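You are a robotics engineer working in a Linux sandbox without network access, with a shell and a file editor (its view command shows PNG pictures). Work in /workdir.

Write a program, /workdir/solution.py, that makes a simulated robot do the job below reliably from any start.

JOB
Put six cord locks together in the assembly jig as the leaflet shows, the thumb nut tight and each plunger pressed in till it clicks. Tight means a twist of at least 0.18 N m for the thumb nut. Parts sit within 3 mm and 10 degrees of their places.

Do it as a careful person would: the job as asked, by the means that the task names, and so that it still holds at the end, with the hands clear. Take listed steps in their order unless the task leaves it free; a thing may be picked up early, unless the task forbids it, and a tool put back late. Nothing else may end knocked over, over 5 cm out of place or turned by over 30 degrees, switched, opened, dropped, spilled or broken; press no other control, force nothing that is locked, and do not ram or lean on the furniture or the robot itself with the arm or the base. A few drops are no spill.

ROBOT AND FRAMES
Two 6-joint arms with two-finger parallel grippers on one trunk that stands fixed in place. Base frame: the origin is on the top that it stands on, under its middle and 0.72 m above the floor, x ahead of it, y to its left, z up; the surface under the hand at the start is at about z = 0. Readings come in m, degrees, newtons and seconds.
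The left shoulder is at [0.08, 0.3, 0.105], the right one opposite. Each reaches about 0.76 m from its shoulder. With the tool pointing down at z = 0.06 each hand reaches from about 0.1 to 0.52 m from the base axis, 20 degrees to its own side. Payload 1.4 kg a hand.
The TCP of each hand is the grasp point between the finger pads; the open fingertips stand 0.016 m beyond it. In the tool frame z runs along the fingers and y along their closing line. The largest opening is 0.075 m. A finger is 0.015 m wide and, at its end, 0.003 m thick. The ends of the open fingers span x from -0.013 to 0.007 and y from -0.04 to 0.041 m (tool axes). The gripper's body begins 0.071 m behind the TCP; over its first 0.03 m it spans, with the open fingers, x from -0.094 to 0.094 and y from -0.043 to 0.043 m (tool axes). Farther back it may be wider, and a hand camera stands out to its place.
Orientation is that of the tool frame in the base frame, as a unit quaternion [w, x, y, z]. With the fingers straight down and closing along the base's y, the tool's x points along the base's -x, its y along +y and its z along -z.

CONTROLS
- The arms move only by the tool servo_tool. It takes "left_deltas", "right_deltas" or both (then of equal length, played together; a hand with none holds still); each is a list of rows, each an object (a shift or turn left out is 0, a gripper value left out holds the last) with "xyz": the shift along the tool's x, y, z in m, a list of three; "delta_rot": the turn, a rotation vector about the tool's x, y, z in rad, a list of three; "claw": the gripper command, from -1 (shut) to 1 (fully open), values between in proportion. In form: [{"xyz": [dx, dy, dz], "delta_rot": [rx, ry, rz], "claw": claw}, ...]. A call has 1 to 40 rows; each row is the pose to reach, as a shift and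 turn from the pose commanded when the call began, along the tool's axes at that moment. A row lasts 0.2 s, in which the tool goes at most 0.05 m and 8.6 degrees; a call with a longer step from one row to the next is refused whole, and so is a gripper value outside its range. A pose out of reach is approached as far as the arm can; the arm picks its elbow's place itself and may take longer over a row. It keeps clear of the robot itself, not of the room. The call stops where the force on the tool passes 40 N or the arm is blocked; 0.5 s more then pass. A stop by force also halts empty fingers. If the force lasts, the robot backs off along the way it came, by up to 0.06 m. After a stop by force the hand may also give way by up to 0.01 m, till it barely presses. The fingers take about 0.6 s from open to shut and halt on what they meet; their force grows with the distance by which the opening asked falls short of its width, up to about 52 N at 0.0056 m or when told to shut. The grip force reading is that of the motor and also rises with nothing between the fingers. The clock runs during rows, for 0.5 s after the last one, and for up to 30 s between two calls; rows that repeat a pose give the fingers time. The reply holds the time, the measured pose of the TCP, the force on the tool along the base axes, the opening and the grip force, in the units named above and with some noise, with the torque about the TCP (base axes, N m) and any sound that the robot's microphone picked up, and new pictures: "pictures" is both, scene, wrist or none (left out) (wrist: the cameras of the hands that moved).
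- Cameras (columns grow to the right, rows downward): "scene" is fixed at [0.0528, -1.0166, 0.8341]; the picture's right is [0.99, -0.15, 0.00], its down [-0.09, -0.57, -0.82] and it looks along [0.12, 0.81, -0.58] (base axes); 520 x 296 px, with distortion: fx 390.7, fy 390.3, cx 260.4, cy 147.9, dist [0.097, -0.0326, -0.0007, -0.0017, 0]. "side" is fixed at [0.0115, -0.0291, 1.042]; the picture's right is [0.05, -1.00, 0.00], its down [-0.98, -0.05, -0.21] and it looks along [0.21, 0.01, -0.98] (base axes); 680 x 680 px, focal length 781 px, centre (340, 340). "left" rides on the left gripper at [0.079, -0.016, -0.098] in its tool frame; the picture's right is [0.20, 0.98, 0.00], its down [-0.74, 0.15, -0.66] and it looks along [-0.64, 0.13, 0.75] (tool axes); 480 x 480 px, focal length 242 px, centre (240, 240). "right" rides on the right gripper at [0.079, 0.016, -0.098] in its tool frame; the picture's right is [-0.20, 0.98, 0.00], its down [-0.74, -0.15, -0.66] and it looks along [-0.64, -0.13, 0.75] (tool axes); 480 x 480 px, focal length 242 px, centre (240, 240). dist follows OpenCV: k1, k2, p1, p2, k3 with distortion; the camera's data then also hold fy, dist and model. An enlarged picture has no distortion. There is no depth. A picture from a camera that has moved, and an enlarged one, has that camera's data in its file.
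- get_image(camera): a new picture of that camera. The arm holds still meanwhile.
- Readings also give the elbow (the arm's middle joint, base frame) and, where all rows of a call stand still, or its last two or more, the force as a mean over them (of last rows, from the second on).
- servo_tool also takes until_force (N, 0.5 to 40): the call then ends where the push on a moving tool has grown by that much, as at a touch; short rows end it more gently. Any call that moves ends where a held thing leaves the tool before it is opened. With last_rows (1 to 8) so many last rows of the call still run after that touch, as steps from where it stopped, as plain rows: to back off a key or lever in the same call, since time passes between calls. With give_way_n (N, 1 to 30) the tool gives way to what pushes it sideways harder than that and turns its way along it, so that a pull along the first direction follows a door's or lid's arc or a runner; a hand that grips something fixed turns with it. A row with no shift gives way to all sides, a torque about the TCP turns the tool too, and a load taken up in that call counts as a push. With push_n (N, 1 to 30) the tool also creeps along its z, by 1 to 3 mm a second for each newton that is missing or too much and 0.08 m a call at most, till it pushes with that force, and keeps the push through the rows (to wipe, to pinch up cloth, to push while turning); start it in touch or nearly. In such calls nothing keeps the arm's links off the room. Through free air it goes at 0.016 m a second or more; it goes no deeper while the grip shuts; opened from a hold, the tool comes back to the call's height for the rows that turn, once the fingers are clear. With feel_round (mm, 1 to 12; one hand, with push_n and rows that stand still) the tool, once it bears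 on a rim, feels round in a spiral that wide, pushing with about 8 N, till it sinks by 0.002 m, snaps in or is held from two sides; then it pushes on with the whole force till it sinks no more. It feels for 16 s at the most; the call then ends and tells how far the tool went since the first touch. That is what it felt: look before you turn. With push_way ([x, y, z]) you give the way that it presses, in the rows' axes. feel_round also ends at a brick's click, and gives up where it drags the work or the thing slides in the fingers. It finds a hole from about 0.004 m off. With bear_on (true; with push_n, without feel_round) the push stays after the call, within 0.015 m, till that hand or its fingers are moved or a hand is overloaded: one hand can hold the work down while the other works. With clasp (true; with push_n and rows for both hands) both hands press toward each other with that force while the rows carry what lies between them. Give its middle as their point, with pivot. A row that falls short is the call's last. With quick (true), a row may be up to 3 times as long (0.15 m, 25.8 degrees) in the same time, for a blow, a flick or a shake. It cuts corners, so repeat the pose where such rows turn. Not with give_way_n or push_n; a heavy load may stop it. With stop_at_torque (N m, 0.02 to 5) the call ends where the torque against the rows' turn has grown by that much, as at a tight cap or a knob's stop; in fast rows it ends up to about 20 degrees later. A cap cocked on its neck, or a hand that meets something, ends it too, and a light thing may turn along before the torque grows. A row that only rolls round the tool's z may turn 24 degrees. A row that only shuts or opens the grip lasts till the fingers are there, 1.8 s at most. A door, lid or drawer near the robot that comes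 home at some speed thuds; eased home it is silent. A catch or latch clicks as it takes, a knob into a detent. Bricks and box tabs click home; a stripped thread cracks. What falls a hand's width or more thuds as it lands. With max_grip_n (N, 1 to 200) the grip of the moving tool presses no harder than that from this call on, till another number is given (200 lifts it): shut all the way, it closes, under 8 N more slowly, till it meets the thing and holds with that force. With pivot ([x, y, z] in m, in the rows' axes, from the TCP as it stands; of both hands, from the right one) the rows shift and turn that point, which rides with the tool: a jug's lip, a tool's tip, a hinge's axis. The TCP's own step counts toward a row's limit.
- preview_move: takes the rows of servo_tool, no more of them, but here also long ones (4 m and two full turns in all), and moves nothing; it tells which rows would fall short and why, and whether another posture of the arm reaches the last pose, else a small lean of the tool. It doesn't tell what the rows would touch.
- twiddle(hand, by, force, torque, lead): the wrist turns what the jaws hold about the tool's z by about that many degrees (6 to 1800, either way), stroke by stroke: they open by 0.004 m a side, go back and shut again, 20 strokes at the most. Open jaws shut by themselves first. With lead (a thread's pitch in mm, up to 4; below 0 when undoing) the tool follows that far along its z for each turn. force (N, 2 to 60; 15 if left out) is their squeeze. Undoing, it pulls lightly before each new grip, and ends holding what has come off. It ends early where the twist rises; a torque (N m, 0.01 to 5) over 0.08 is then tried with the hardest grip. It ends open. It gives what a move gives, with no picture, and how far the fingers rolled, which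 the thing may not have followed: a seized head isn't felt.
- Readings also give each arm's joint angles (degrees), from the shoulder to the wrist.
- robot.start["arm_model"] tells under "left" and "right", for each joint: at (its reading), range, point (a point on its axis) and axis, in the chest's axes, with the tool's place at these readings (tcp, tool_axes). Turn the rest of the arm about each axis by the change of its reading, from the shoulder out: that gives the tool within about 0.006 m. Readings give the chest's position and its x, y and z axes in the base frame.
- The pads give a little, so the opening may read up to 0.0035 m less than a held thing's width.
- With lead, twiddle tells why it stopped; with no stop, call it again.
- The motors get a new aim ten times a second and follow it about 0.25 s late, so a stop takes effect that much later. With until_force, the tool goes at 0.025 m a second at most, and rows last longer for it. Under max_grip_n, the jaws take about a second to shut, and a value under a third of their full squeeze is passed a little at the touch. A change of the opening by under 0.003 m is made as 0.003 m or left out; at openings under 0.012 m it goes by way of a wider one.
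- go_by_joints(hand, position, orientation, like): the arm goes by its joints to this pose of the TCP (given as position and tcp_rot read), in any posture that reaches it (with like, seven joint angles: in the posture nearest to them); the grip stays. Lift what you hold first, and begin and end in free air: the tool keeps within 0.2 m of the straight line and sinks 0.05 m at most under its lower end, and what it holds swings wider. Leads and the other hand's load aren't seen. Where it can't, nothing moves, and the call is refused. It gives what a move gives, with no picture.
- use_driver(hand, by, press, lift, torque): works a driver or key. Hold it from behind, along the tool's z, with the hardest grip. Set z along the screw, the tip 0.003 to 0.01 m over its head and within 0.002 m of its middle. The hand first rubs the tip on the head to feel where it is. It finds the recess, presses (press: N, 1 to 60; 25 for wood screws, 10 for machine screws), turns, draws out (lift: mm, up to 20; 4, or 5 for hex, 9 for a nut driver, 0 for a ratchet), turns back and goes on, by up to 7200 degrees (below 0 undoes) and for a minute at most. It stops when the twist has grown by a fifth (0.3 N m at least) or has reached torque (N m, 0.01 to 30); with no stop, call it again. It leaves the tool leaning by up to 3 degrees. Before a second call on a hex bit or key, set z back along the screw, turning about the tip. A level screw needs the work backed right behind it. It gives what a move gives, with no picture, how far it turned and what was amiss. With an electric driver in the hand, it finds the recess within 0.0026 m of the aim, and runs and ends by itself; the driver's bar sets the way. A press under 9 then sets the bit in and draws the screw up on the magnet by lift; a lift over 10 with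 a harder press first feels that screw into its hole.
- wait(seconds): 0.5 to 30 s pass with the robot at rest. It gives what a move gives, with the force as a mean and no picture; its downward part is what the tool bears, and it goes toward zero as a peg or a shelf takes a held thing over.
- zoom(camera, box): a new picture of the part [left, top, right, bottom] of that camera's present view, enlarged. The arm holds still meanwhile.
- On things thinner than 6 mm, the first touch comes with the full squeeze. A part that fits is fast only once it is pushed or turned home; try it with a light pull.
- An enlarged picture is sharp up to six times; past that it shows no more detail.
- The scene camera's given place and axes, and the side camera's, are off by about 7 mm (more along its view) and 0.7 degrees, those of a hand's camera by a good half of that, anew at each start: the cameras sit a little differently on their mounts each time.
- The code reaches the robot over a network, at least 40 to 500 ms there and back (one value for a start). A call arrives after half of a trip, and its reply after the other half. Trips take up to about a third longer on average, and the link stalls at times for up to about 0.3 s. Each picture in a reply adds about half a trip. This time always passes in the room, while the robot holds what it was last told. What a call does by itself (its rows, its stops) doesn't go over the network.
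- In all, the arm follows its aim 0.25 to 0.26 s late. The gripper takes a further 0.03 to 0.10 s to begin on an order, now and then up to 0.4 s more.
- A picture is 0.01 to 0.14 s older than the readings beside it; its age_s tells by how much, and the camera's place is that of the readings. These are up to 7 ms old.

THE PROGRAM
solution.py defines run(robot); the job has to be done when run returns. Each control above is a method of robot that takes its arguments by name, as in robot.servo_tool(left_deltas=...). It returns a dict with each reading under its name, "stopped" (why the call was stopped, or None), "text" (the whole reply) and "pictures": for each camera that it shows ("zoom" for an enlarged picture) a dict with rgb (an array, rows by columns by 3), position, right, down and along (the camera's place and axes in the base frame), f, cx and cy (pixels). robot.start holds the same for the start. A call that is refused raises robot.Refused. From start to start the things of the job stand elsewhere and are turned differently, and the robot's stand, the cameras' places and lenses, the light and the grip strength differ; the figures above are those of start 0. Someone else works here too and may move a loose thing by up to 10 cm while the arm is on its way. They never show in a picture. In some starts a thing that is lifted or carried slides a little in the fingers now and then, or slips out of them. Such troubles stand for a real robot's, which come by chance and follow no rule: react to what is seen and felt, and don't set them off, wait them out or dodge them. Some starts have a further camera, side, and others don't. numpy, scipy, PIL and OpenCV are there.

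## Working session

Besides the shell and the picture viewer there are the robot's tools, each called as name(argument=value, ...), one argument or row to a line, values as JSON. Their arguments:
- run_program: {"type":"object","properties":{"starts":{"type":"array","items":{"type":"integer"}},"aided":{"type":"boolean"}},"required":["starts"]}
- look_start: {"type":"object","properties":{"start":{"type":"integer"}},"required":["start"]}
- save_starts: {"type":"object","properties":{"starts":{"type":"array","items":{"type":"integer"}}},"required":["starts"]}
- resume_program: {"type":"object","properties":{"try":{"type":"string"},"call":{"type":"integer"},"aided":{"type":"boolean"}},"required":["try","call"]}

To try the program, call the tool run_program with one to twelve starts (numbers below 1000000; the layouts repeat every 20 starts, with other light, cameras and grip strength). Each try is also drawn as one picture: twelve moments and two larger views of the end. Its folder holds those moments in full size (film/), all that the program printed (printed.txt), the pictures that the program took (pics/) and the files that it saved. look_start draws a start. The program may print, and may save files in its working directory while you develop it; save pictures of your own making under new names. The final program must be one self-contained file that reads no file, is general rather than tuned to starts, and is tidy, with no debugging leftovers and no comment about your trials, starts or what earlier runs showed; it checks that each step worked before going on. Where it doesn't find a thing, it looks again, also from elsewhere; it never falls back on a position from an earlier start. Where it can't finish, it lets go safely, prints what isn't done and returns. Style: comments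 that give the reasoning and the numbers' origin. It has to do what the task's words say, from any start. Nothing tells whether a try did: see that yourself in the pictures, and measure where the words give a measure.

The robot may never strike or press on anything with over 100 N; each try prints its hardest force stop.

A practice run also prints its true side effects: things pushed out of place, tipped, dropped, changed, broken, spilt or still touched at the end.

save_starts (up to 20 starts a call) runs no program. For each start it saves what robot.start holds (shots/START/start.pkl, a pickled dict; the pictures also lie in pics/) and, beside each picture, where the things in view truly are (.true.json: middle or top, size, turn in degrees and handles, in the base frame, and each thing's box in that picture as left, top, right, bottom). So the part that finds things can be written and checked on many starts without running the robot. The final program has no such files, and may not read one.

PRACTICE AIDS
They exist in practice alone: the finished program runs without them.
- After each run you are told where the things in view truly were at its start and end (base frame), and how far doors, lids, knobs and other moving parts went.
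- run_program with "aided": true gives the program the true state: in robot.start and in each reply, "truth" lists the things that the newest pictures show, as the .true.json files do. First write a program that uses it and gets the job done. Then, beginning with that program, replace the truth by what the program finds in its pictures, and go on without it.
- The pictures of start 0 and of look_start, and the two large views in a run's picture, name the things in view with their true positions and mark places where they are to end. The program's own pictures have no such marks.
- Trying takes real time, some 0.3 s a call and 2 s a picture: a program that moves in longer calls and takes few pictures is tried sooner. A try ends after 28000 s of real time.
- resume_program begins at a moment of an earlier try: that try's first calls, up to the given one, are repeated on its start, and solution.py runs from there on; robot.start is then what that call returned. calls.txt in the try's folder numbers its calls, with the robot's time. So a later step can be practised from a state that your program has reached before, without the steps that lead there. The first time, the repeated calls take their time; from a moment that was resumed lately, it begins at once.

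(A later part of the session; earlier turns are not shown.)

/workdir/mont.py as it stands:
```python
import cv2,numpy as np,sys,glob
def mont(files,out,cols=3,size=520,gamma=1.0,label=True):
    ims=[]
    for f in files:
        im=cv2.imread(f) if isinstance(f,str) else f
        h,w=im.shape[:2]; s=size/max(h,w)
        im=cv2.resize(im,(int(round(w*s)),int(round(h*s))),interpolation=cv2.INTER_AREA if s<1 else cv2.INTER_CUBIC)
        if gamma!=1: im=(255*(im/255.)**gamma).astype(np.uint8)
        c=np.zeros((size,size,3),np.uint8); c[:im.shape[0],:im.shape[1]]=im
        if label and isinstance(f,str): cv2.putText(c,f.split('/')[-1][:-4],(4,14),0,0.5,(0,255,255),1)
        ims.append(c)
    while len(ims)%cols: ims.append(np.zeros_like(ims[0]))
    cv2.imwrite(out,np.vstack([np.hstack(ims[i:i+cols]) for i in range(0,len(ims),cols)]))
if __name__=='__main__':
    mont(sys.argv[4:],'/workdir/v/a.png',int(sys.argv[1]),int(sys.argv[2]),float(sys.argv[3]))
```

View /workdir/v/a.png

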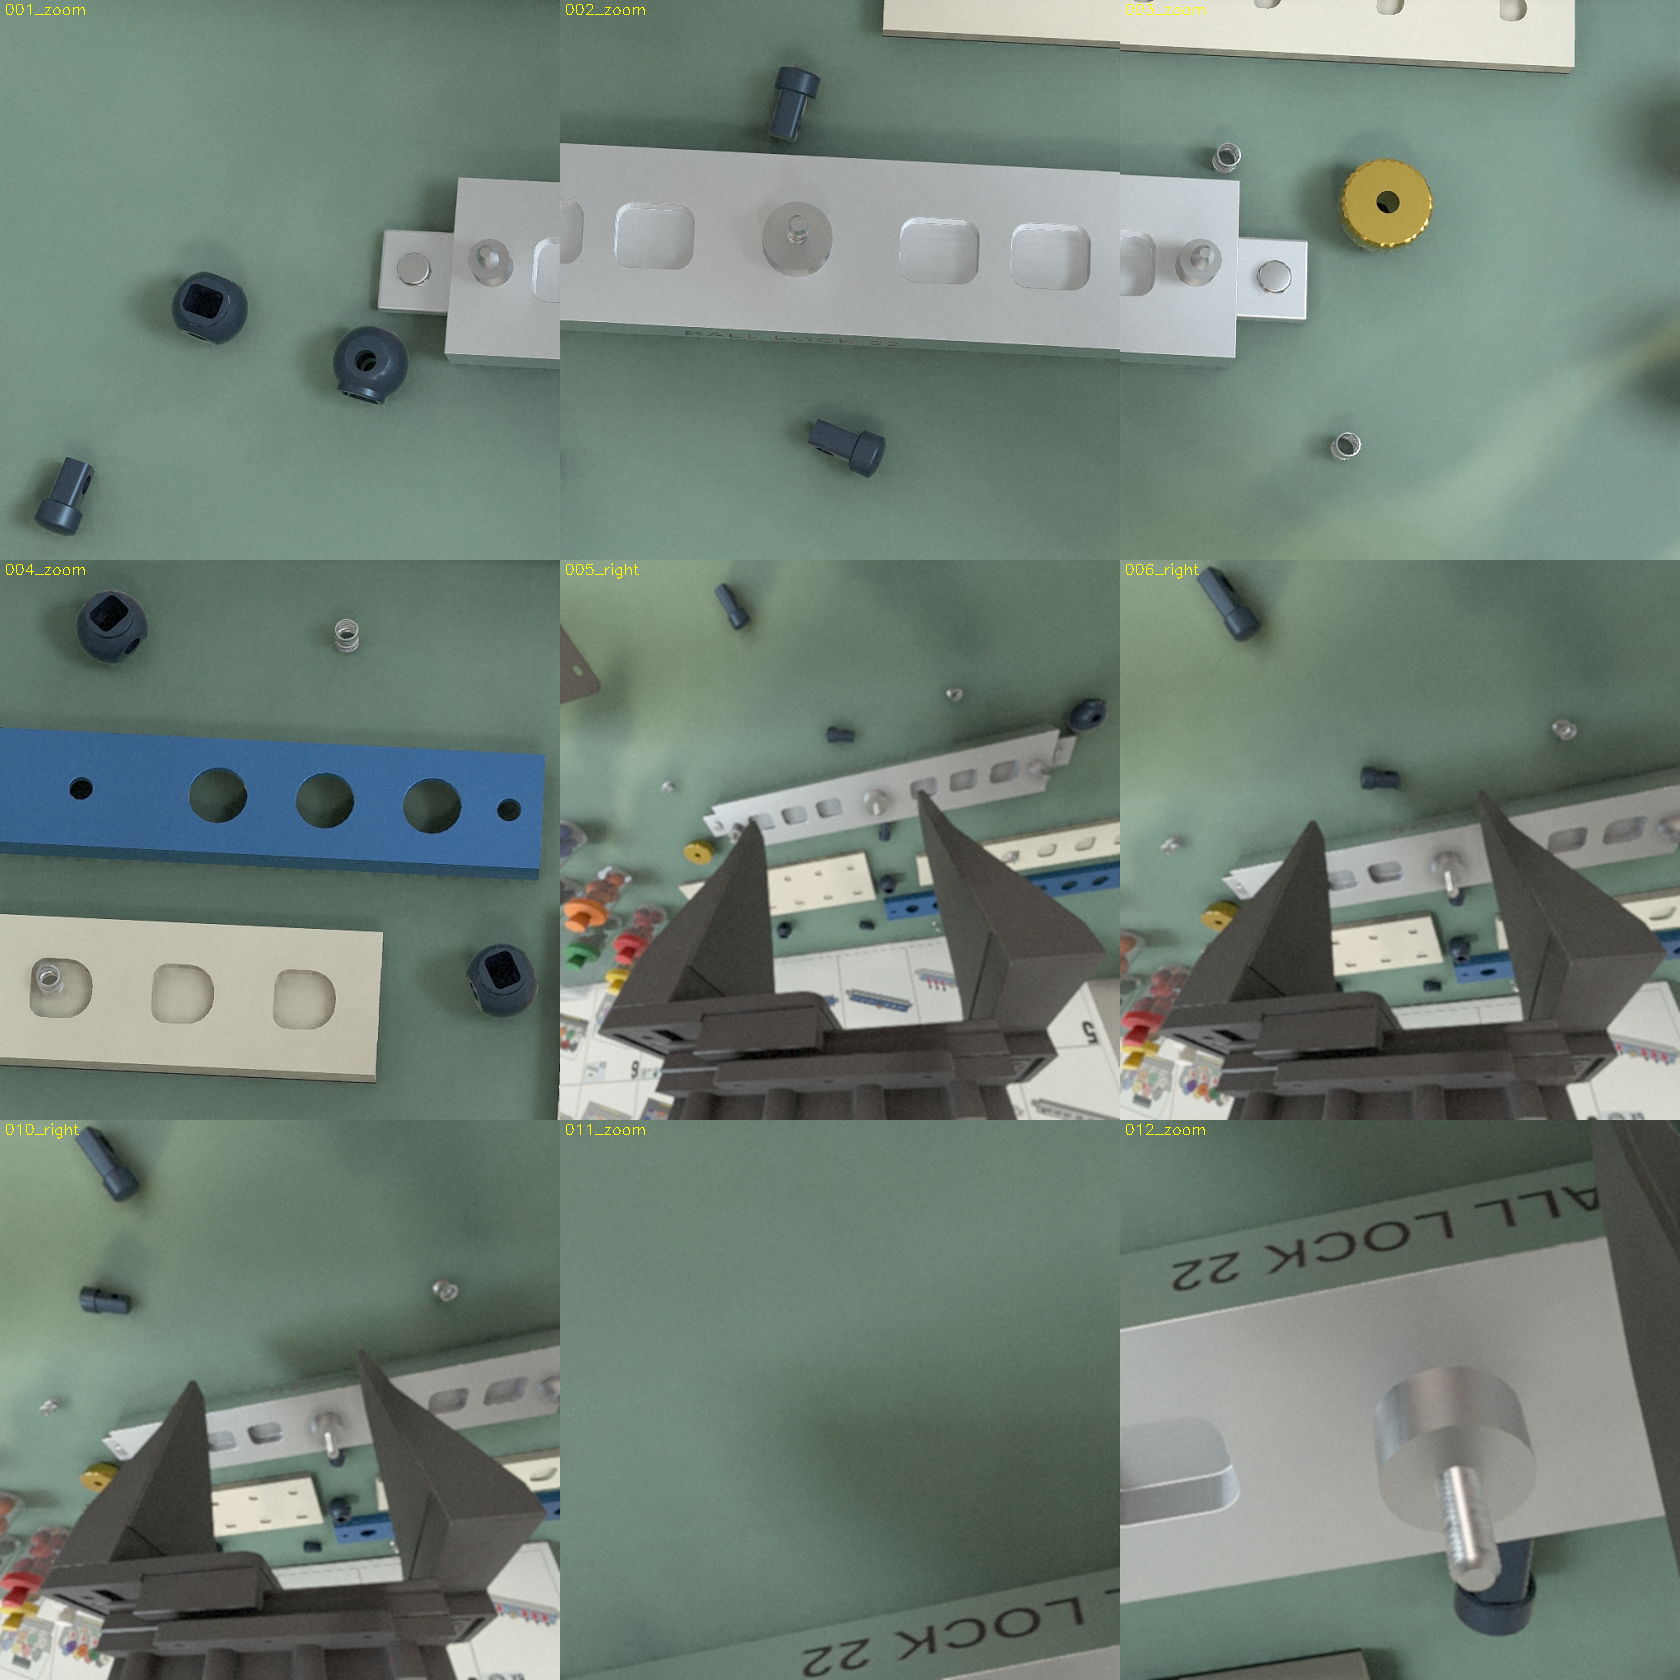

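```bash
cd /workdir; cat > /tmp/k.py <<'E'
import pickle,numpy as np
from scipy.spatial.transform import Rotation as Rot
np.set_printoptions(precision=5,suppress=True,linewidth=150)
ref=np.array([0,0,0,90,90,90,0.])
for h in ('left','right'):
    P=[];A=[];T=[];RR=[];C=[];CR=[]
    for s in range(20):
        st=pickle.load(open(f'shots/{s}/start.pkl','rb'))
        m=st['arm_model'][h]
        R=np.eye(3);t=np.zeros(3);p=[];a=[]
        for j in range(7):
            if j==2: continue
            ax=np.array(m['axis'][j]);ax/=np.linalg.norm(ax);pt=np.array(m['point'][j])
            p.append(R@pt+t);a.append(R@ax)
            r=Rot.from_rotvec(ax*np.radians(ref[j]-m['at'][j])).as_matrix()
            t=t+R@(pt-r@pt);R=R@r
        P.append(p);A.append(a);T.append(R@m['tcp']+t);RR.append(R@np.array(m['tool_axes']).T)
        c=st['pictures'][h];Rt=np.array(m['tool_axes']).T
        C.append(Rt.T@(c['position']-np.array(m['tcp'])-[0,0,.105]));CR.append(Rt.T@np.array([c['right'],c['down'],c['along']]).T)
        if h=='left': print(s,[(k,v['f'],v['rgb'].shape[:2],v['cx'],'dist' in v) for k,v in st['pictures'].items()])
    print(h);print(np.mean(P,0),np.std(P,0).max());print(np.mean(A,0));print(np.mean(T,0),np.std(T,0));print(np.mean(RR,0));print(np.mean(C,0),np.std(C,0));print(np.mean(CR,0),np.std(CR,0).max())
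E
python3 /tmp/k.py
```

```text
0 [('scene', 390.7, (296, 520), 260.4, True), ('right', 242.1, (480, 480), 240.0, False), ('left', 242.1, (480, 480), 240.0, False), ('side', 780.7, (680, 680), 340.0, False)]
1 [('scene', 364.7, (296, 520), 260.4, True), ('right', 242.1, (480, 480), 240.0, False), ('left', 242.1, (480, 480), 240.0, False), ('side', 779.7, (680, 680), 340.0, False)]
2 [('scene', 344.6, (296, 520), 260.4, True), ('right', 242.1, (480, 480), 240.0, False), ('left', 242.1, (480, 480), 240.0, False), ('side', 713.3, (680, 680), 340.0, False)]
3 [('scene', 390.7, (296, 520), 260.4, True), ('right', 242.1, (480, 480), 240.0, False), ('left', 242.1, (480, 480), 240.0, False), ('side', 827.0, (680, 680), 340.0, False)]
4 [('scene', 355.7, (296, 520), 260.4, True), ('right', 242.1, (480, 480), 240.0, False), ('left', 242.1, (480, 480), 240.0, False), ('side', 783.3, (680, 680), 340.0, False)]
5 [('scene', 379.5, (296, 520), 260.4, True), ('right', 242.1, (480, 480), 240.0, False), ('left', 242.1, (480, 480), 240.0, False), ('side', 934.1, (680, 680), 340.0, False)]
6 [('scene', 390.7, (296, 520), 260.4, True), ('right', 242.1, (480, 480), 240.0, False), ('left', 242.1, (480, 480), 240.0, False), ('side', 834.9, (680, 680), 340.0, False)]
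7 [('scene', 360.5, (296, 520), 260.4, True), ('right', 242.1, (480, 480), 240.0, False), ('left', 242.1, (480, 480), 240.0, False), ('side', 718.4, (680, 680), 340.0, False)]
8 [('scene', 374.3, (296, 520), 260.4, True), ('right', 242.1, (480, 480), 240.0, False), ('left', 242.1, (480, 480), 240.0, False), ('side', 809.7, (680, 680), 340.0, False)]
9 [('scene', 388.7, (296, 520), 260.4, True), ('right', 242.1, (480, 480), 240.0, False), ('left', 242.1, (480, 480), 240.0, False), ('side', 649.8, (680, 680), 340.0, False)]
10 [('scene', 338.7, (296, 520), 260.4, True), ('right', 242.1, (480, 480), 240.0, False), ('left', 242.1, (480, 480), 240.0, False), ('side', 801.5, (680, 680), 340.0, False)]
11 [('scene', 351.9, (296, 520), 260.4, True), ('right', 242.1, (480, 480), 240.0, False), ('left', 242.1, (480, 480), 240.0, False), ('side', 934.1, (680, 680), 340.0, False)]
12 [('scene', 387.2, (296, 520), 260.4, True), ('right', 242.1, (480, 480), 240.0, False), ('left', 242.1, (480, 480), 240.0, False), ('side', 815.2, (680, 680), 340.0, False)]
13 [('scene', 390.7, (296, 520), 260.4, True), ('right', 242.1, (480, 480), 240.0, False), ('left', 242.1, (480, 480), 240.0, False), ('side', 736.0, (680, 680), 340.0, False)]
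14 [('scene', 356.1, (296, 520), 260.4, True), ('right', 242.1, (480, 480), 240.0, False), ('left', 242.1, (480, 480), 240.0, False), ('side', 755.7, (680, 680), 340.0, False)]
15 [('scene', 390.7, (296, 520), 260.4, True), ('right', 242.1, (480, 480), 240.0, False), ('left', 242.1, (480, 480), 240.0, False), ('side', 934.1, (680, 680), 340.0, False)]
16 [('scene', 333.5, (296, 520), 260.4, True), ('right', 242.1, (480, 480), 240.0, False), ('left', 242.1, (480, 480), 240.0, False), ('side', 800.5, (680, 680), 340.0, False)]
17 [('scene', 327.2, (296, 520), 260.4, True), ('right', 242.1, (480, 480), 240.0, False), ('left', 242.1, (480, 480), 240.0, False), ('side', 814.7, (680, 680), 340.0, False)]
18 [('scene', 345.7, (296, 520), 260.4, True), ('right', 242.1, (480, 480), 240.0, False), ('left', 242.1, (480, 480), 240.0, False), ('side', 721.7, (680, 680), 340.0, False)]
19 [('scene', 307.2, (296, 520), 260.4, True), ('right', 242.1, (480, 480), 240.0, False), ('left', 242.1, (480, 480), 240.0, False), ('side', 934.1, (680, 680), 340.0, False)]
left
[[ 0.06     0.3     -0.0409 ]
 [ 0.08     0.29999  0.     ]
 [ 0.07998  0.29997  0.26404]
 [ 0.32498  0.29997  0.32405]
 [ 0.36449  0.30002  0.25004]
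 [ 0.32498  0.3      0.21475]] 3.892793147488412e-05
[[ 0.       0.      -1.     ]
 [-0.00001  1.       0.     ]
 [-0.00001  1.       0.     ]
 [-0.00001  1.      -0.     ]
 [ 1.       0.00001  0.00006]
 [-0.00005  0.00001  1.     ]]
[0.28098 0.30001 0.08375] [0.00003 0.00003 0.00003]
[[-1.00001 -0.00003  0.00005]
 [-0.00003  1.00001 -0.00001]
 [-0.00005 -0.00001 -1.00001]]
[ 0.07852 -0.0166  -0.0976 ] [0.0003  0.00014 0.00029]
[[ 0.2031  -0.73857 -0.64286]
 [ 0.97917  0.15312  0.13347]
 [-0.00018 -0.65659  0.75427]] 0.0009962112189685268
right
[[ 0.06    -0.3     -0.0409 ]
 [ 0.08    -0.29998  0.     ]
 [ 0.07999 -0.29998  0.26403]
 [ 0.32499 -0.29997  0.32404]
 [ 0.36448 -0.29999  0.25004]
 [ 0.32498 -0.29999  0.21473]] 3.879743442346355e-05
[[ 0.       0.       1.     ]
 [-0.00001  1.       0.     ]
 [-0.00001  1.      -0.     ]
 [-0.00001  1.      -0.     ]
 [-1.      -0.00001  0.     ]
 [ 0.      -0.      -1.     ]]
[ 0.28099 -0.3      0.08374] [0.00003 0.00003 0.00004]
[[-1.00001 -0.00001  0.     ]
 [-0.00001  1.00001 -0.     ]
 [-0.      -0.00001 -1.00001]]
[ 0.07845  0.01592 -0.09931] [0.00013 0.00009 0.00007]
[[-0.20263 -0.7386  -0.643  ]
 [ 0.97926 -0.15289 -0.13301]
 [-0.00007 -0.6566   0.75427]] 0.000993075898012205
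```

```bash
cd /workdir; mkdir -p dev; cat > dev/kin.py <<'E'
import numpy as np
from scipy.spatial.transform import Rotation as Rot
D=np.pi/180
R0=np.diag([-1.,1,-1])
AX=np.array([[0,0,1],[0,1,0],[0,1,0],[0,1,0],[1,0,0],[0,0,1.]])
PT=np.array([[.06,0,0],[.08,0,.105],[.08,0,.369],[.325,0,.429],[.325,0,.355],[.325,0,.355]])
TCP0=np.array([.281,0,.18875])
SIDE={'left':1,'right':-1}
LO=np.array([-148,-88,-88,-178,-88,-118])*D; HI=np.array([148,118,85,-2,88,118])*D
def rot(v): return Rot.from_rotvec(v).as_matrix()
def log(R): return Rot.from_matrix(R).as_rotvec()
def fk(h,q,frames=False):
    R=np.eye(3);t=np.array([0,.3*SIDE[h],0]);F=[]
    for a,p,x in zip(AX,PT,q):
        r=rot(a*x);t=t+R@(p-r@p);R=R@r;F.append((R,t))
    if frames: return F
    return R@R0,R@TCP0+t
def ik(h,R,p):
    W=p+R@[-.044,0,-.16625]-[.06,.3*SIDE[h],.105]
    q1=np.arctan2(W[1],W[0])
    pit,a,b=Rot.from_matrix(rot([0,0,-q1])@R@R0).as_euler('YXZ')
    r=np.hypot(W[0],W[1])-.02+.074*np.sin(pit);z=W[2]+.074*np.cos(pit)
    L1=.264;L2=np.hypot(.245,.06);d=np.hypot(r,z)
    c=(d*d-L1*L1-L2*L2)/(2*L1*L2)
    if abs(c)>1: return None
    e=np.arccos(c)
    q2=np.arctan2(r,z)-np.arctan2(L2*np.sin(e),L1+L2*np.cos(e))
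    q3=e-np.arctan2(.245,.06)
    return np.array([q1,q2,q3,pit-q2-q3,a,b])
def margin(q): return -1 if q is None else min((q-LO).min(),(HI-q).min())
def qread(h,j):
    s=SIDE[h]
    return np.array([-s*j[0],j[1],j[3]-90,j[4]-90,s*(j[5]-90),s*j[6]])*D
def pose(r,h):
    w,x,y,z=r[h+'_tcp_rot']
    return Rot.from_quat([x,y,z,w]).as_matrix(),np.array(r[h+'_position'])
def down(yaw,pitch=0,roll=0): return rot([0,0,yaw*D])@rot([0,pitch*D,0])@rot([roll*D,0,0])@R0
class Arm:
    def __init__(s,robot,h):
        s.robot=robot;s.h=h;s.r=robot.start;s.R,s.p=pose(s.r,h);s.cR,s.cp=s.R,s.p
    def send(s,poses,claw=None,**kw):
        for k in range(0,len(poses),40):
            ch=poses[k:k+40]
            rows=[{'xyz':list(s.cR.T@(p-s.cp)),'delta_rot':list(log(s.cR.T@R))} for R,p in ch]
            if claw is not None:
                for r in rows: r['claw']=claw
            s.r=s.robot.servo_tool(**{s.h+'_deltas':rows},**kw)
            s.cR,s.cp=ch[-1];s.R,s.p=pose(s.r,s.h)
            if s.r['stopped']:
                print('STOP',s.r['stopped']);s.cR,s.cp=s.R,s.p;break
        return s.r
    def line(s,R,p,step=.04,**kw):
        p=np.array(p,float);v=log(s.cR.T@R);n=int(max(np.linalg.norm(p-s.cp)/step,np.linalg.norm(v)/(7*D)))+1
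        return s.send([(s.cR@rot(v*(i+1)/n),s.cp+(p-s.cp)*(i+1)/n) for i in range(n)],**kw)
def proj(p,X):
    d=np.array(X)-p['position']
    return np.stack([p['cx']+p['f']*(d@p['right'])/(d@p['along']), p['cy']+p['f']*(d@p['down'])/(d@p['along'])],-1)
E
cat > solution.py <<'E'
import sys,pickle; sys.path.insert(0,'/workdir/dev')
from kin import *
np.set_printoptions(precision=2,suppress=True,linewidth=150)
def run(robot):
    a=Arm(robot,'right')
    def rep(tag):
        q=ik(a.h,a.R,a.p); qc=ik(a.h,a.cR,a.cp)
        print(tag,'p',a.p*1000,'err',(a.p-a.cp)*1000,'dq',(q-qc)/D,'F',a.r['right_contact_force'],'ikerr %.2f'%np.abs((q-qread(a.h,a.r['right_joint angles']))/D).max(),a.r['clock'])
    a.line(down(0),[.3,-.15,.13]);rep('a')
    a.line(down(40),[.22,-.05,.1]);rep('b')
    a.line(a.cR,a.cp);rep('hold')
    a.line(a.cR,a.cp);rep('hold')
    for ax in range(3):
        for sg in [1]*6+[-1]*8:
            d=np.zeros(3);d[ax]=sg*.0005
            a.line(a.cR,a.cp+d);rep('%d %2d'%(ax,sg))
    for k in range(3):
        a.line(down(90,20),[.3,-.1,.13]);rep('c')
        a.line(down(-40,-10),[.2,-.1,.1]);rep('d')
        a.line(down(40),[.22,-.05,.1]);rep('b')
    for c in (0.5,0,-0.5,-.6,-.7,-.8,-.9,-1):
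        r=a.line(a.cR,a.cp,claw=c);print(c,r['right_finger_gap'],r['right_gripper_force'],r['clock'])
    a.line(down(40),[.14,-.0,.1]);rep('e')
    a.line(down(40),[.14,-.0,.04]);rep('e')
    for z in np.arange(.036,-.005,-.002):
        a.line(down(40),[.14,-.0,z]);rep('z%.3f'%z)
        if a.r['stopped']: break
    a.line(down(40),[.14,-.0,.04]);rep('e')
    a.line(down(40),[.14,-.0,.0],until_force=3);rep('e')
    print(a.r['text'])
    a.line(a.cR,a.cp+[0,0,.02]);rep('e')
E
```

```text
(no output)
```

run_program(
  starts=[0],
  aided=true,
)

```text
start 0: the program ran to its end; ended at 117 s after 89 calls; force stops 0; side effects: none; picture: runs/004_start0/film.png
truly, at the start (base frame, m): keeper bar middle [0.39, 0.098, 0.006], turned -90.0 degrees; cord lock ball middle [0.442, 0.092, 0.01], turned -42.0 degrees; small spring middle [0.445, 0.021, 0.005], turned -56.0 degrees; cord lock ball middle [0.205, 0.182, 0.01], turned 73.0 degrees; cord lock ball middle [0.233, 0.309, 0.01], turned 35.0 degrees; small spring middle [0.467, -0.262, 0.005], turned -94.0 degrees; cord lock ball middle [0.191, 0.134, 0.009], turned 77.0 degrees; cord lock ball middle [0.337, -0.031, 0.01], turned -153.0 degrees; cord lock ball middle [0.394, -0.177, 0.01], turned -115.0 degrees; thumb nut middle [0.242, -0.21, 0.008], turned 103.0 degrees; loose plunger middle [0.148, 0.219, 0.006], turned -16.0 degrees; loose plunger middle [0.264, -0.024, 0.006], turned 167.0 degrees; loose plunger middle [0.419, -0.069, 0.006], turned 51.0 degrees; loose plunger middle [0.164, -0.045, 0.006], turned 70.0 degrees; loose plunger middle [0.42, -0.233, 0.006], turned 146.0 degrees; loose plunger middle [0.075, -0.09, 0.006], turned -165.0 degrees
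truly, at the end (base frame, m): keeper bar middle [0.39, 0.098, 0.006], turned -90.0 degrees; cord lock ball middle [0.442, 0.092, 0.01], turned -42.0 degrees; small spring middle [0.445, 0.021, 0.005], turned -56.0 degrees; cord lock ball middle [0.205, 0.182, 0.01], turned 73.0 degrees; cord lock ball middle [0.233, 0.309, 0.01], turned 35.0 degrees; small spring middle [0.467, -0.262, 0.005], turned -94.0 degrees; cord lock ball middle [0.191, 0.134, 0.009], turned 77.0 degrees; small spring middle [0.154, 0.041, 0.005], turned -142.0 degrees; cord lock ball middle [0.337, -0.031, 0.01], turned -153.0 degrees; cord lock ball middle [0.394, -0.177, 0.01], turned -115.0 degrees; thumb nut middle [0.242, -0.21, 0.008], turned 103.0 degrees; loose plunger middle [0.148, 0.219, 0.006], turned -16.0 degrees; loose plunger middle [0.264, -0.024, 0.006], turned 167.0 degrees; loose plunger middle [0.419, -0.069, 0.006], turned 51.0 degrees; loose plunger middle [0.164, -0.045, 0.006], turned 70.0 degrees; loose plunger middle [0.42, -0.233, 0.006], turned 146.0 degrees
6.6] dq [  0.48   6.05 -10.92  -1.87  -0.12 -16.19] F [2.3, 0.4, 22.7] ikerr 0.16 105.7
z0.008 p [150.7  68.9  16.1] err [10.7 68.9  8.1] dq [  0.48   5.82 -10.97  -1.59  -0.12 -16.19] F [1.6, -1.2, 25.5] ikerr 0.11 106.7
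z0.006 p [150.5  68.6  14.9] err [10.5 68.6  8.9] dq [  0.52   5.74 -11.08  -1.3   -0.18 -16.22] F [2.3, -3.8, 26.6] ikerr 0.18 107.7
z0.004 p [150.   67.4  12.9] err [10.  67.4  8.9] dq [  0.46   5.78 -11.16  -0.9    0.01 -16.06] F [3.1, -3.5, 27.3] ikerr 0.11 108.7
z0.002 p [149.9  66.5  11.3] err [ 9.9 66.5  9.3] dq [  0.37   5.73 -11.18  -0.6    0.15 -15.98] F [1.9, -2.7, 28.0] ikerr 0.11 109.7
z-0.000 p [149.7  66.2  10.6] err [ 9.7 66.2 10.6] dq [  0.37   5.66 -11.42  -0.14   0.19 -15.98] F [2.5, -1.9, 31.0] ikerr 0.09 110.7
z-0.002 p [149.5  66.2  10.1] err [ 9.5 66.2 12.1] dq [  0.4    5.5  -11.57   0.17   0.19 -16.01] F [3.6, -3.3, 34.3] ikerr 0.04 111.7
z-0.004 p [149.5  66.1   9.8] err [ 9.5 66.1 13.8] dq [  0.21   5.31 -11.68   0.45   0.62 -15.85] F [3.6, -2.4, 39.9] ikerr 0.08 112.8
e p [151.4  67.6  33.3] err [11.4 67.6 -6.7] dq [  0.7    6.81  -8.63  -5.04  -1.   -16.24] F [-0.9, -4.0, -2.0] ikerr 0.05 114.0
STOP stopped in row 2 (right hand): the force on the tool changed by as much as was asked; the commanded pose now lies on the row's line, as far along as the tool got
e p [152.3  69.2  19.2] err [0. 0. 0.] dq [0. 0. 0. 0. 0. 0.] F [0.3, 2.1, 1.1] ikerr 0.05 115.9
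clock: 115.9
left_position: [0.3984, 0.2979, 0.1316]
left_tcp_rot: [0.001, -0.001, 1.0, -0.002]
left_contact_force: [0.3, 0.7, -0.7]
left_wrist_torque: [-0.03, 0.0, -0.03]
left_finger_gap: 0.075
left_gripper_force: 0.1
left_joint angles: [0.3, 24.9, 0.0, 72.6, 82.4, 89.8, 0.3]
left_elbow: [0.1909, 0.2988, 0.3439]
right_position: [0.1523, 0.0692, 0.0192]
right_tcp_rot: [0.037, -0.211, 0.976, 0.049]
right_contact_force: [0.3, 2.1, 1.1]
right_wrist_torque: [-0.02, 0.06, -0.01]
right_finger_gap: 0.0
right_gripper_force: 39.9
right_joint angles: [71.5, 27.1, 0.0, 94.8, 51.1, 90.8, 47.0]
right_elbow: [0.105, -0.167, 0.34]
right joints allow a turn about the tool's z of: [70.0, -170.0]
chest position: [0.0, -0.0001, 0.1049]
chest axes: [[1.0, 0.0, 0.0], [0.0, 1.0, 0.0], [0.0, 0.0, 1.0]]
stopped in row 2 (right hand): the force on the tool changed by as much as was asked; the commanded pose now lies on the row's line, as far along as the tool got
e p [153.3  69.8  37.9] err [ 1.   0.6 -1.3] dq [ 0.04  0.18 -0.   -0.25 -0.36 -0.02] F [-0.2, -1.5, -1.6] ikerr 0.08 116.9
```

```bash
cd /workdir; grep -v -e ^left -e ^chest runs/004_start0/printed.txt | sed 's/  */ /g'
```

```text
a p [ 299.6 -150.3 129. ] err [-0.4 -0.3 -1. ] dq [-0.09 0.04 0.22 -0.11 0.21 0.32] F [4.6, 1.4, 0.3] ikerr 0.08 1.7
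b p [219.8 -50.6 101.1] err [-0.2 -0.6 1.1] dq [-0.06 -0.06 -0.15 0.31 0.07 0.05] F [-1.9, -2.7, -0.7] ikerr 0.09 3.7
hold p [219.9 -50.5 101. ] err [-0.1 -0.5 1. ] dq [-0.13 -0.1 -0.09 0.22 0.16 0.01] F [-0.7, -2.9, -1.2] ikerr 0.07 4.7
hold p [219.9 -50.5 101. ] err [-0.1 -0.5 1. ] dq [-0.13 -0.1 -0.09 0.22 0.16 0.01] F [-1.7, -1.8, -1.0] ikerr 0.07 5.7
0 1 p [220.4 -50.7 100.4] err [-0.1 -0.7 0.4] dq [-0.12 -0.21 0.17 -0.02 0.09 -0.01] F [-0.4, -0.1, 1.7] ikerr 0.15 6.7
0 1 p [220.4 -50.7 100.5] err [-0.6 -0.7 0.5] dq [-0.05 -0.28 0.23 -0.02 0.09 -0.08] F [-0.7, 0.1, 0.9] ikerr 0.13 7.7
0 1 p [221.7 -49.7 100.6] err [0.2 0.3 0.6] dq [-0.05 0.01 -0.15 0.08 0.09 0.03] F [-1.6, -1.3, -1.1] ikerr 0.04 8.7
0 1 p [221.7 -49.7 100.6] err [-0.3 0.3 0.6] dq [ 0.02 -0.06 -0.07 0.06 0.09 -0.04] F [-2.1, -2.3, -1.5] ikerr 0.04 9.7
0 1 p [222.5 -49.9 100.6] err [0. 0.1 0.6] dq [-0.12 -0.03 -0.1 0.09 0.25 0.1 ] F [-2.4, -2.7, -1.3] ikerr 0.15 10.7
0 1 p [222.5 -49.8 100.6] err [-0.5 0.2 0.6] dq [-0.01 -0.16 0.05 -0.02 0.19 -0.01] F [-1.9, -1.4, -1.8] ikerr 0.09 11.7
0 -1 p [222.5 -49.8 100.6] err [0. 0.2 0.6] dq [-0.07 -0.1 -0.03 -0.01 0.19 0.06] F [-2.1, -1.5, -1.3] ikerr 0.09 12.7
0 -1 p [222.5 -49.8 100.6] err [0.5 0.2 0.6] dq [-0.14 -0.03 -0.11 0.01 0.19 0.13] F [-2.0, -1.6, -0.4] ikerr 0.09 13.7
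0 -1 p [221.5 -50.7 99.3] err [ 0. -0.7 -0.7] dq [-0.08 -0.02 0.2 -0.09 0.07 0.22] F [1.5, 1.6, 0.7] ikerr 0.07 14.7
0 -1 p [221.4 -49.7 100.2] err [0.4 0.3 0.2] dq [-0.04 0.05 -0.12 0. 0.09 0.28] F [3.1, 3.4, 0.4] ikerr 0.06 15.7
0 -1 p [221.2 -50.1 99.8] err [ 0.7 -0.1 -0.2] dq [-0.15 0.11 -0.08 0. 0.16 0.39] F [1.0, 1.5, 1.2] ikerr 0.10 16.8
0 -1 p [220.6 -49.9 100. ] err [0.6 0.1 0. ] dq [-0.12 0.13 -0.15 0.05 0.16 0.36] F [1.2, 2.6, 1.4] ikerr 0.06 17.8
0 -1 p [220.5 -50. 100. ] err [1. 0. 0.] dq [-0.19 0.16 -0.19 0.06 0.16 0.43] F [0.8, 1.0, 1.5] ikerr 0.06 18.7
0 -1 p [219.7 -50.1 99.7] err [ 0.7 -0.1 -0.3] dq [-0.14 0.26 -0.23 0.15 0.13 0.38] F [2.5, 1.9, 0.6] ikerr 0.08 19.7
1 1 p [219.3 -49.3 100.4] err [0.3 0.2 0.4] dq [-0.02 0.17 -0.28 0.21 0.07 0.27] F [0.1, -1.3, -1.9] ikerr 0.08 20.7
1 1 p [219.6 -49.5 100.5] err [ 0.6 -0.5 0.5] dq [-0.13 0.07 -0.19 0.21 0.07 0.37] F [0.5, 0.0, -1.0] ikerr 0.10 21.7
1 1 p [219.7 -49.5 100.3] err [ 0.7 -1. 0.3] dq [-0.2 -0. -0.05 0.14 0.07 0.44] F [1.0, 1.2, 0.3] ikerr 0.09 22.6
1 1 p [218.9 -48.9 100.2] err [-0.1 -0.9 0.2] dq [-0.07 -0.08 0.08 0.1 0.07 0.31] F [0.0, -1.2, 0.2] ikerr 0.07 23.7
1 1 p [219.8 -48.2 100.4] err [ 0.8 -0.7 0.4] dq [-0.21 -0.09 0.02 0.01 0.09 0.34] F [-1.0, -2.6, -0.3] ikerr 0.04 24.7
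1 1 p [219.2 -47.4 100.5] err [ 0.2 -0.4 0.5] dq [-0.16 -0.08 -0.01 0.05 0.25 0.4 ] F [-1.2, -2.6, -0.6] ikerr 0.15 25.7
1 -1 p [219.6 -47.7 100.6] err [ 0.6 -0.2 0.6] dq [-0.21 -0. -0.13 0.09 0.25 0.34] F [-1.4, -1.7, -0.7] ikerr 0.15 26.7
1 -1 p [219.6 -47.6 100.6] err [0.6 0.4 0.6] dq [-0.15 0.11 -0.27 0.12 0.25 0.28] F [-1.4, -2.3, -1.6] ikerr 0.15 27.7
1 -1 p [219.5 -48.3 100.5] err [0.5 0.2 0.5] dq [-0.1 0.03 -0.16 0.06 0.09 0.08] F [1.3, 2.1, 0.8] ikerr 0.09 28.8
1 -1 p [218.6 -49. 100.1] err [-0.4 0. 0.1] dq [-0.01 -0.02 0.01 0.03 0.16 0.14] F [1.1, 3.5, 0.5] ikerr 0.10 29.9
1 -1 p [218.1 -49.9 99.7] err [-0.9 -0.4 -0.3] dq [ 0.02 -0.01 0.11 0.08 0.13 -0.03] F [1.4, 2.0, 0.7] ikerr 0.08 30.9
1 -1 p [219.1 -50.1 99.8] err [ 0.1 -0.1 -0.2] dq [-0.09 0.17 -0.14 0.15 0.13 0.08] F [1.1, 2.1, 0.4] ikerr 0.12 31.9
1 -1 p [219.1 -50.2 99.8] err [ 0.1 0.3 -0.2] dq [-0.05 0.24 -0.23 0.17 0.13 0.04] F [0.2, 1.9, 1.1] ikerr 0.12 32.9
1 -1 p [218.8 -51. 100.5] err [-0.2 0. 0.5] dq [-0.02 0.05 -0.16 0.2 0.07 -0.1 ] F [1.2, 3.2, 0.5] ikerr 0.12 33.9
2 1 p [218.8 -51. 100.5] err [-0.2 0. 0. ] dq [-0.02 0.06 -0.05 0.09 0.07 -0.1 ] F [0.6, 2.8, 0.3] ikerr 0.12 34.9
2 1 p [219.1 -50.4 101. ] err [0.1 0.6 0. ] dq [-0. 0.06 -0.08 -0.04 0.09 -0.01] F [3.4, 4.2, 1.0] ikerr 0.04 35.9
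2 1 p [219. -50.8 101.7] err [0. 0.2 0.2] dq [-0.03 -0.03 -0.02 -0.02 0.09 0.01] F [-2.4, -3.0, -2.2] ikerr 0.12 36.9
2 1 p [219.3 -50.6 101.9] err [ 0.3 0.4 -0.1] dq [-0.13 0.08 -0.07 -0.05 0.25 0.12] F [-0.8, -0.9, -1.0] ikerr 0.15 37.8
2 1 p [219.3 -50.6 101.9] err [ 0.3 0.4 -0.6] dq [-0.13 0.08 0.04 -0.16 0.25 0.12] F [-0.1, -0.4, -0.6] ikerr 0.15 38.8
2 1 p [219.3 -50.4 102.7] err [ 0.3 0.6 -0.3] dq [-0.08 0.03 0.02 -0.18 0.19 0.06] F [-1.4, -0.7, -1.5] ikerr 0.09 39.8
2 -1 p [219.2 -50.9 102.9] err [0.2 0.1 0.4] dq [-0.14 0. -0.09 0.05 0.25 0.13] F [2.3, 5.0, 1.1] ikerr 0.15 40.8
2 -1 p [219.1 -50.8 102.9] err [0.1 0.2 0.9] dq [-0.04 -0.03 -0.18 0.14 0.09 0.03] F [0.4, 1.0, 0.2] ikerr 0.06 41.8
2 -1 p [219.1 -50.5 102.2] err [0.1 0.5 0.7] dq [-0.01 0.03 -0.2 0.11 0.09 -0. ] F [-0.2, 0.9, 0.9] ikerr 0.06 42.8
2 -1 p [218.5 -51.6 101. ] err [-0.5 -0.6 0. ] dq [-0.06 0. 0.03 0.15 0.13 0.04] F [1.8, 3.4, 0.8] ikerr 0.06 43.8
2 -1 p [218.1 -51.4 100.9] err [-0.9 -0.4 0.4] dq [ 0.02 -0.02 -0.03 0.24 0.13 -0.03] F [0.0, -0.2, 0.0] ikerr 0.04 44.8
2 -1 p [218.9 -51.7 99.9] err [-0.1 -0.7 -0.1] dq [-0.12 0.04 0.01 0.14 0.13 0.11] F [0.3, 2.0, 1.9] ikerr 0.07 45.7
2 -1 p [218.9 -51.7 99.9] err [-0.1 -0.7 0.4] dq [-0.12 0.03 -0.09 0.25 0.13 0.11] F [0.4, 1.9, 1.8] ikerr 0.07 46.7
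2 -1 p [218.5 -51.8 98.7] err [-0.5 -0.8 -0.3] dq [-0.07 -0.03 0.14 0.07 0.13 0.06] F [0.9, 2.0, 1.0] ikerr 0.04 47.7
c p [269.6 -83.2 118.2] err [-30.4 16.8 -11.8] dq [ 0.95 -3.85 5.57 -6.17 6.24 -17.68] F [-2.2, -2.2, -1.6] ikerr 0.18 49.8
d p [180. -50.5 85.1] err [-20. 49.5 -14.9] dq [ 9.99 0.91 3.1 -6.77 1.18 -25.89] F [1.4, 2.5, 0.8] ikerr 0.11 54.4
b p [213.5 -9.1 92. ] err [-6.5 40.9 -8. ] dq [ 2.62 -1.11 2.63 -8.9 0.32 -18.36] F [-1.4, -4.1, -1.4] ikerr 0.12 57.6
c p [273.3 -81.6 116.9] err [-26.7 18.4 -13.1] dq [ 0.87 -3.23 4.94 -6.28 6.17 -15.87] F [-4.2, -3.5, -1.0] ikerr 0.16 60.0
d p [179.7 -51.8 85. ] err [-20.3 48.2 -15. ] dq [ 9.88 0.64 3.36 -6.81 1.19 -25.52] F [2.2, 3.2, 2.0] ikerr 0.10 64.5
b p [213.1 -8.7 91.7] err [-6.9 41.3 -8.3] dq [ 2.83 -1. 2.55 -8.84 0.05 -18.55] F [2.2, 2.7, 0.7] ikerr 0.14 67.7
c p [273.7 -79.9 117.5] err [-26.3 20.1 -12.5] dq [ 1.01 -3.05 4.47 -6.2 6.13 -16.01] F [-3.8, -4.6, -1.4] ikerr 0.05 70.1
d p [179.9 -50.6 84.6] err [-20.1 49.4 -15.4] dq [ 9.97 1.13 2.98 -6.68 1.18 -25.52] F [1.6, 0.7, -0.4] ikerr 0.09 74.7
b p [213.6 -8.6 91.3] err [-6.4 41.4 -8.7] dq [ 2.83 -0.79 2.36 -8.71 -0.12 -18.76] F [-1.6, -3.2, -1.5] ikerr 0.12 77.9
0.5 0.056 0.0 79.1
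0 0.038 0.0 80.3
-0.5 0.019 0.0 81.4
-0.6 0.015 0.0 83.0
-0.7 0.0111 0.2 84.5
-0.8 0.0075 0.0 86.1
-0.9 0.0031 0.1 87.5
-1 0.0 39.8 89.0
e p [150. 60.8 96. ] err [10. 60.8 -4. ] dq [ 0.68 5.24 -6.71 -5.66 -1.24 -16.18] F [-1.3, -5.9, -2.6] ikerr 0.08 90.3
e p [151.9 68.3 36.5] err [11.9 68.3 -3.5] dq [ 0.77 6.55 -9.02 -4.66 -1.25 -16.27] F [-1.9, -3.2, 0.3] ikerr 0.06 91.5
z0.036 p [152.3 68.2 32.8] err [12.3 68.2 -3.2] dq [ 0.7 6.49 -9.05 -4.57 -1.25 -16.34] F [-0.4, 0.2, 1.5] ikerr 0.10 92.6
z0.034 p [152. 68.2 30.7] err [12. 68.2 -3.3] dq [ 0.73 6.61 -9.23 -4.36 -1.2 -16.24] F [0.5, 4.5, -0.1] ikerr 0.07 93.6
z0.032 p [152.1 69.1 28.4] err [12.1 69.1 -3.6] dq [ 0.8 6.75 -9.39 -4.39 -1.31 -16.3 ] F [-0.5, 0.2, 1.0] ikerr 0.03 94.7
z0.030 p [152.1 68.7 26.5] err [12.1 68.7 -3.5] dq [ 0.78 6.63 -9.26 -4.4 -1.32 -16.41] F [-0.5, 0.7, 1.2] ikerr 0.11 95.6
z0.028 p [152.5 69.4 23.9] err [12.5 69.4 -4.1] dq [ 0.75 6.82 -9.43 -4.43 -1.31 -16.39] F [-0.1, 2.4, 1.2] ikerr 0.11 96.6
z0.026 p [152.5 69.6 22.7] err [12.5 69.6 -3.3] dq [ 0.76 6.79 -9.6 -4.23 -1.31 -16.4 ] F [0.6, 0.5, 0.9] ikerr 0.10 97.6
z0.024 p [152.8 69.5 20.5] err [12.8 69.5 -3.5] dq [ 0.72 6.79 -9.56 -4.25 -1.31 -16.35] F [-0.4, -0.7, 1.6] ikerr 0.08 98.5
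z0.022 p [152.4 69.4 18.8] err [12.4 69.4 -3.2] dq [ 0.77 6.7 -9.54 -4.2 -1.31 -16.4 ] F [-0.3, 1.1, 2.7] ikerr 0.12 99.6
z0.020 p [152.2 69.4 18.3] err [12.2 69.4 -1.7] dq [ 0.78 6.71 -9.92 -3.66 -1.28 -16.41] F [-0.2, -1.1, 6.3] ikerr 0.11 100.6
z0.018 p [152.4 69.3 18. ] err [12.4 69.3 0. ] dq [ 0.63 6.59 -10.14 -3.3 -1. -16.29] F [0.7, -0.9, 8.5] ikerr 0.10 101.6
z0.016 p [151.6 69.2 17.8] err [11.6 69.2 1.8] dq [ 0.59 6.45 -10.35 -2.88 -0.64 -16.26] F [1.0, 3.2, 12.5] ikerr 0.12 102.6
z0.014 p [151.1 69.2 17.3] err [11.1 69.2 3.3] dq [ 0.62 6.35 -10.58 -2.49 -0.54 -16.19] F [1.2, 1.1, 16.9] ikerr 0.11 103.7
z0.012 p [151. 69.1 17. ] err [11. 69.1 5. ] dq [ 0.56 6.15 -10.7 -2.22 -0.38 -16.14] F [2.3, 1.8, 19.3] ikerr 0.12 104.7
z0.010 p [150.8 69.3 16.6] err [10.8 69.3 6.6] dq [ 0.48 6.05 -10.92 -1.87 -0.12 -16.19] F [2.3, 0.4, 22.7] ikerr 0.16 105.7
z0.008 p [150.7 68.9 16.1] err [10.7 68.9 8.1] dq [ 0.48 5.82 -10.97 -1.59 -0.12 -16.19] F [1.6, -1.2, 25.5] ikerr 0.11 106.7
z0.006 p [150.5 68.6 14.9] err [10.5 68.6 8.9] dq [ 0.52 5.74 -11.08 -1.3 -0.18 -16.22] F [2.3, -3.8, 26.6] ikerr 0.18 107.7
z0.004 p [150. 67.4 12.9] err [10. 67.4 8.9] dq [ 0.46 5.78 -11.16 -0.9 0.01 -16.06] F [3.1, -3.5, 27.3] ikerr 0.11 108.7
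z0.002 p [149.9 66.5 11.3] err [ 9.9 66.5 9.3] dq [ 0.37 5.73 -11.18 -0.6 0.15 -15.98] F [1.9, -2.7, 28.0] ikerr 0.11 109.7
z-0.000 p [149.7 66.2 10.6] err [ 9.7 66.2 10.6] dq [ 0.37 5.66 -11.42 -0.14 0.19 -15.98] F [2.5, -1.9, 31.0] ikerr 0.09 110.7
z-0.002 p [149.5 66.2 10.1] err [ 9.5 66.2 12.1] dq [ 0.4 5.5 -11.57 0.17 0.19 -16.01] F [3.6, -3.3, 34.3] ikerr 0.04 111.7
z-0.004 p [149.5 66.1 9.8] err [ 9.5 66.1 13.8] dq [ 0.21 5.31 -11.68 0.45 0.62 -15.85] F [3.6, -2.4, 39.9] ikerr 0.08 112.8
e p [151.4 67.6 33.3] err [11.4 67.6 -6.7] dq [ 0.7 6.81 -8.63 -5.04 -1. -16.24] F [-0.9, -4.0, -2.0] ikerr 0.05 114.0
STOP stopped in row 2 (right hand): the force on the tool changed by as much as was asked; the commanded pose now lies on the row's line, as far along as the tool got
e p [152.3 69.2 19.2] err [0. 0. 0.] dq [0. 0. 0. 0. 0. 0.] F [0.3, 2.1, 1.1] ikerr 0.05 115.9
clock: 115.9
right_position: [0.1523, 0.0692, 0.0192]
right_tcp_rot: [0.037, -0.211, 0.976, 0.049]
right_contact_force: [0.3, 2.1, 1.1]
right_wrist_torque: [-0.02, 0.06, -0.01]
right_finger_gap: 0.0
right_gripper_force: 39.9
right_joint angles: [71.5, 27.1, 0.0, 94.8, 51.1, 90.8, 47.0]
right_elbow: [0.105, -0.167, 0.34]
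right joints allow a turn about the tool's z of: [70.0, -170.0]
stopped in row 2 (right hand): the force on the tool changed by as much as was asked; the commanded pose now lies on the row's line, as far along as the tool got
e p [153.3 69.8 37.9] err [ 1. 0.6 -1.3] dq [ 0.04 0.18 -0. -0.25 -0.36 -0.02] F [-0.2, -1.5, -1.6] ikerr 0.08 116.9
```

```bash
cd /workdir; python3 mont.py 3 560 0.8 shots/{12,13,14,15,16,17,18,19}/pics/000_side.png shots/16/pics/000_scene.png
```

```text
(no output)
```

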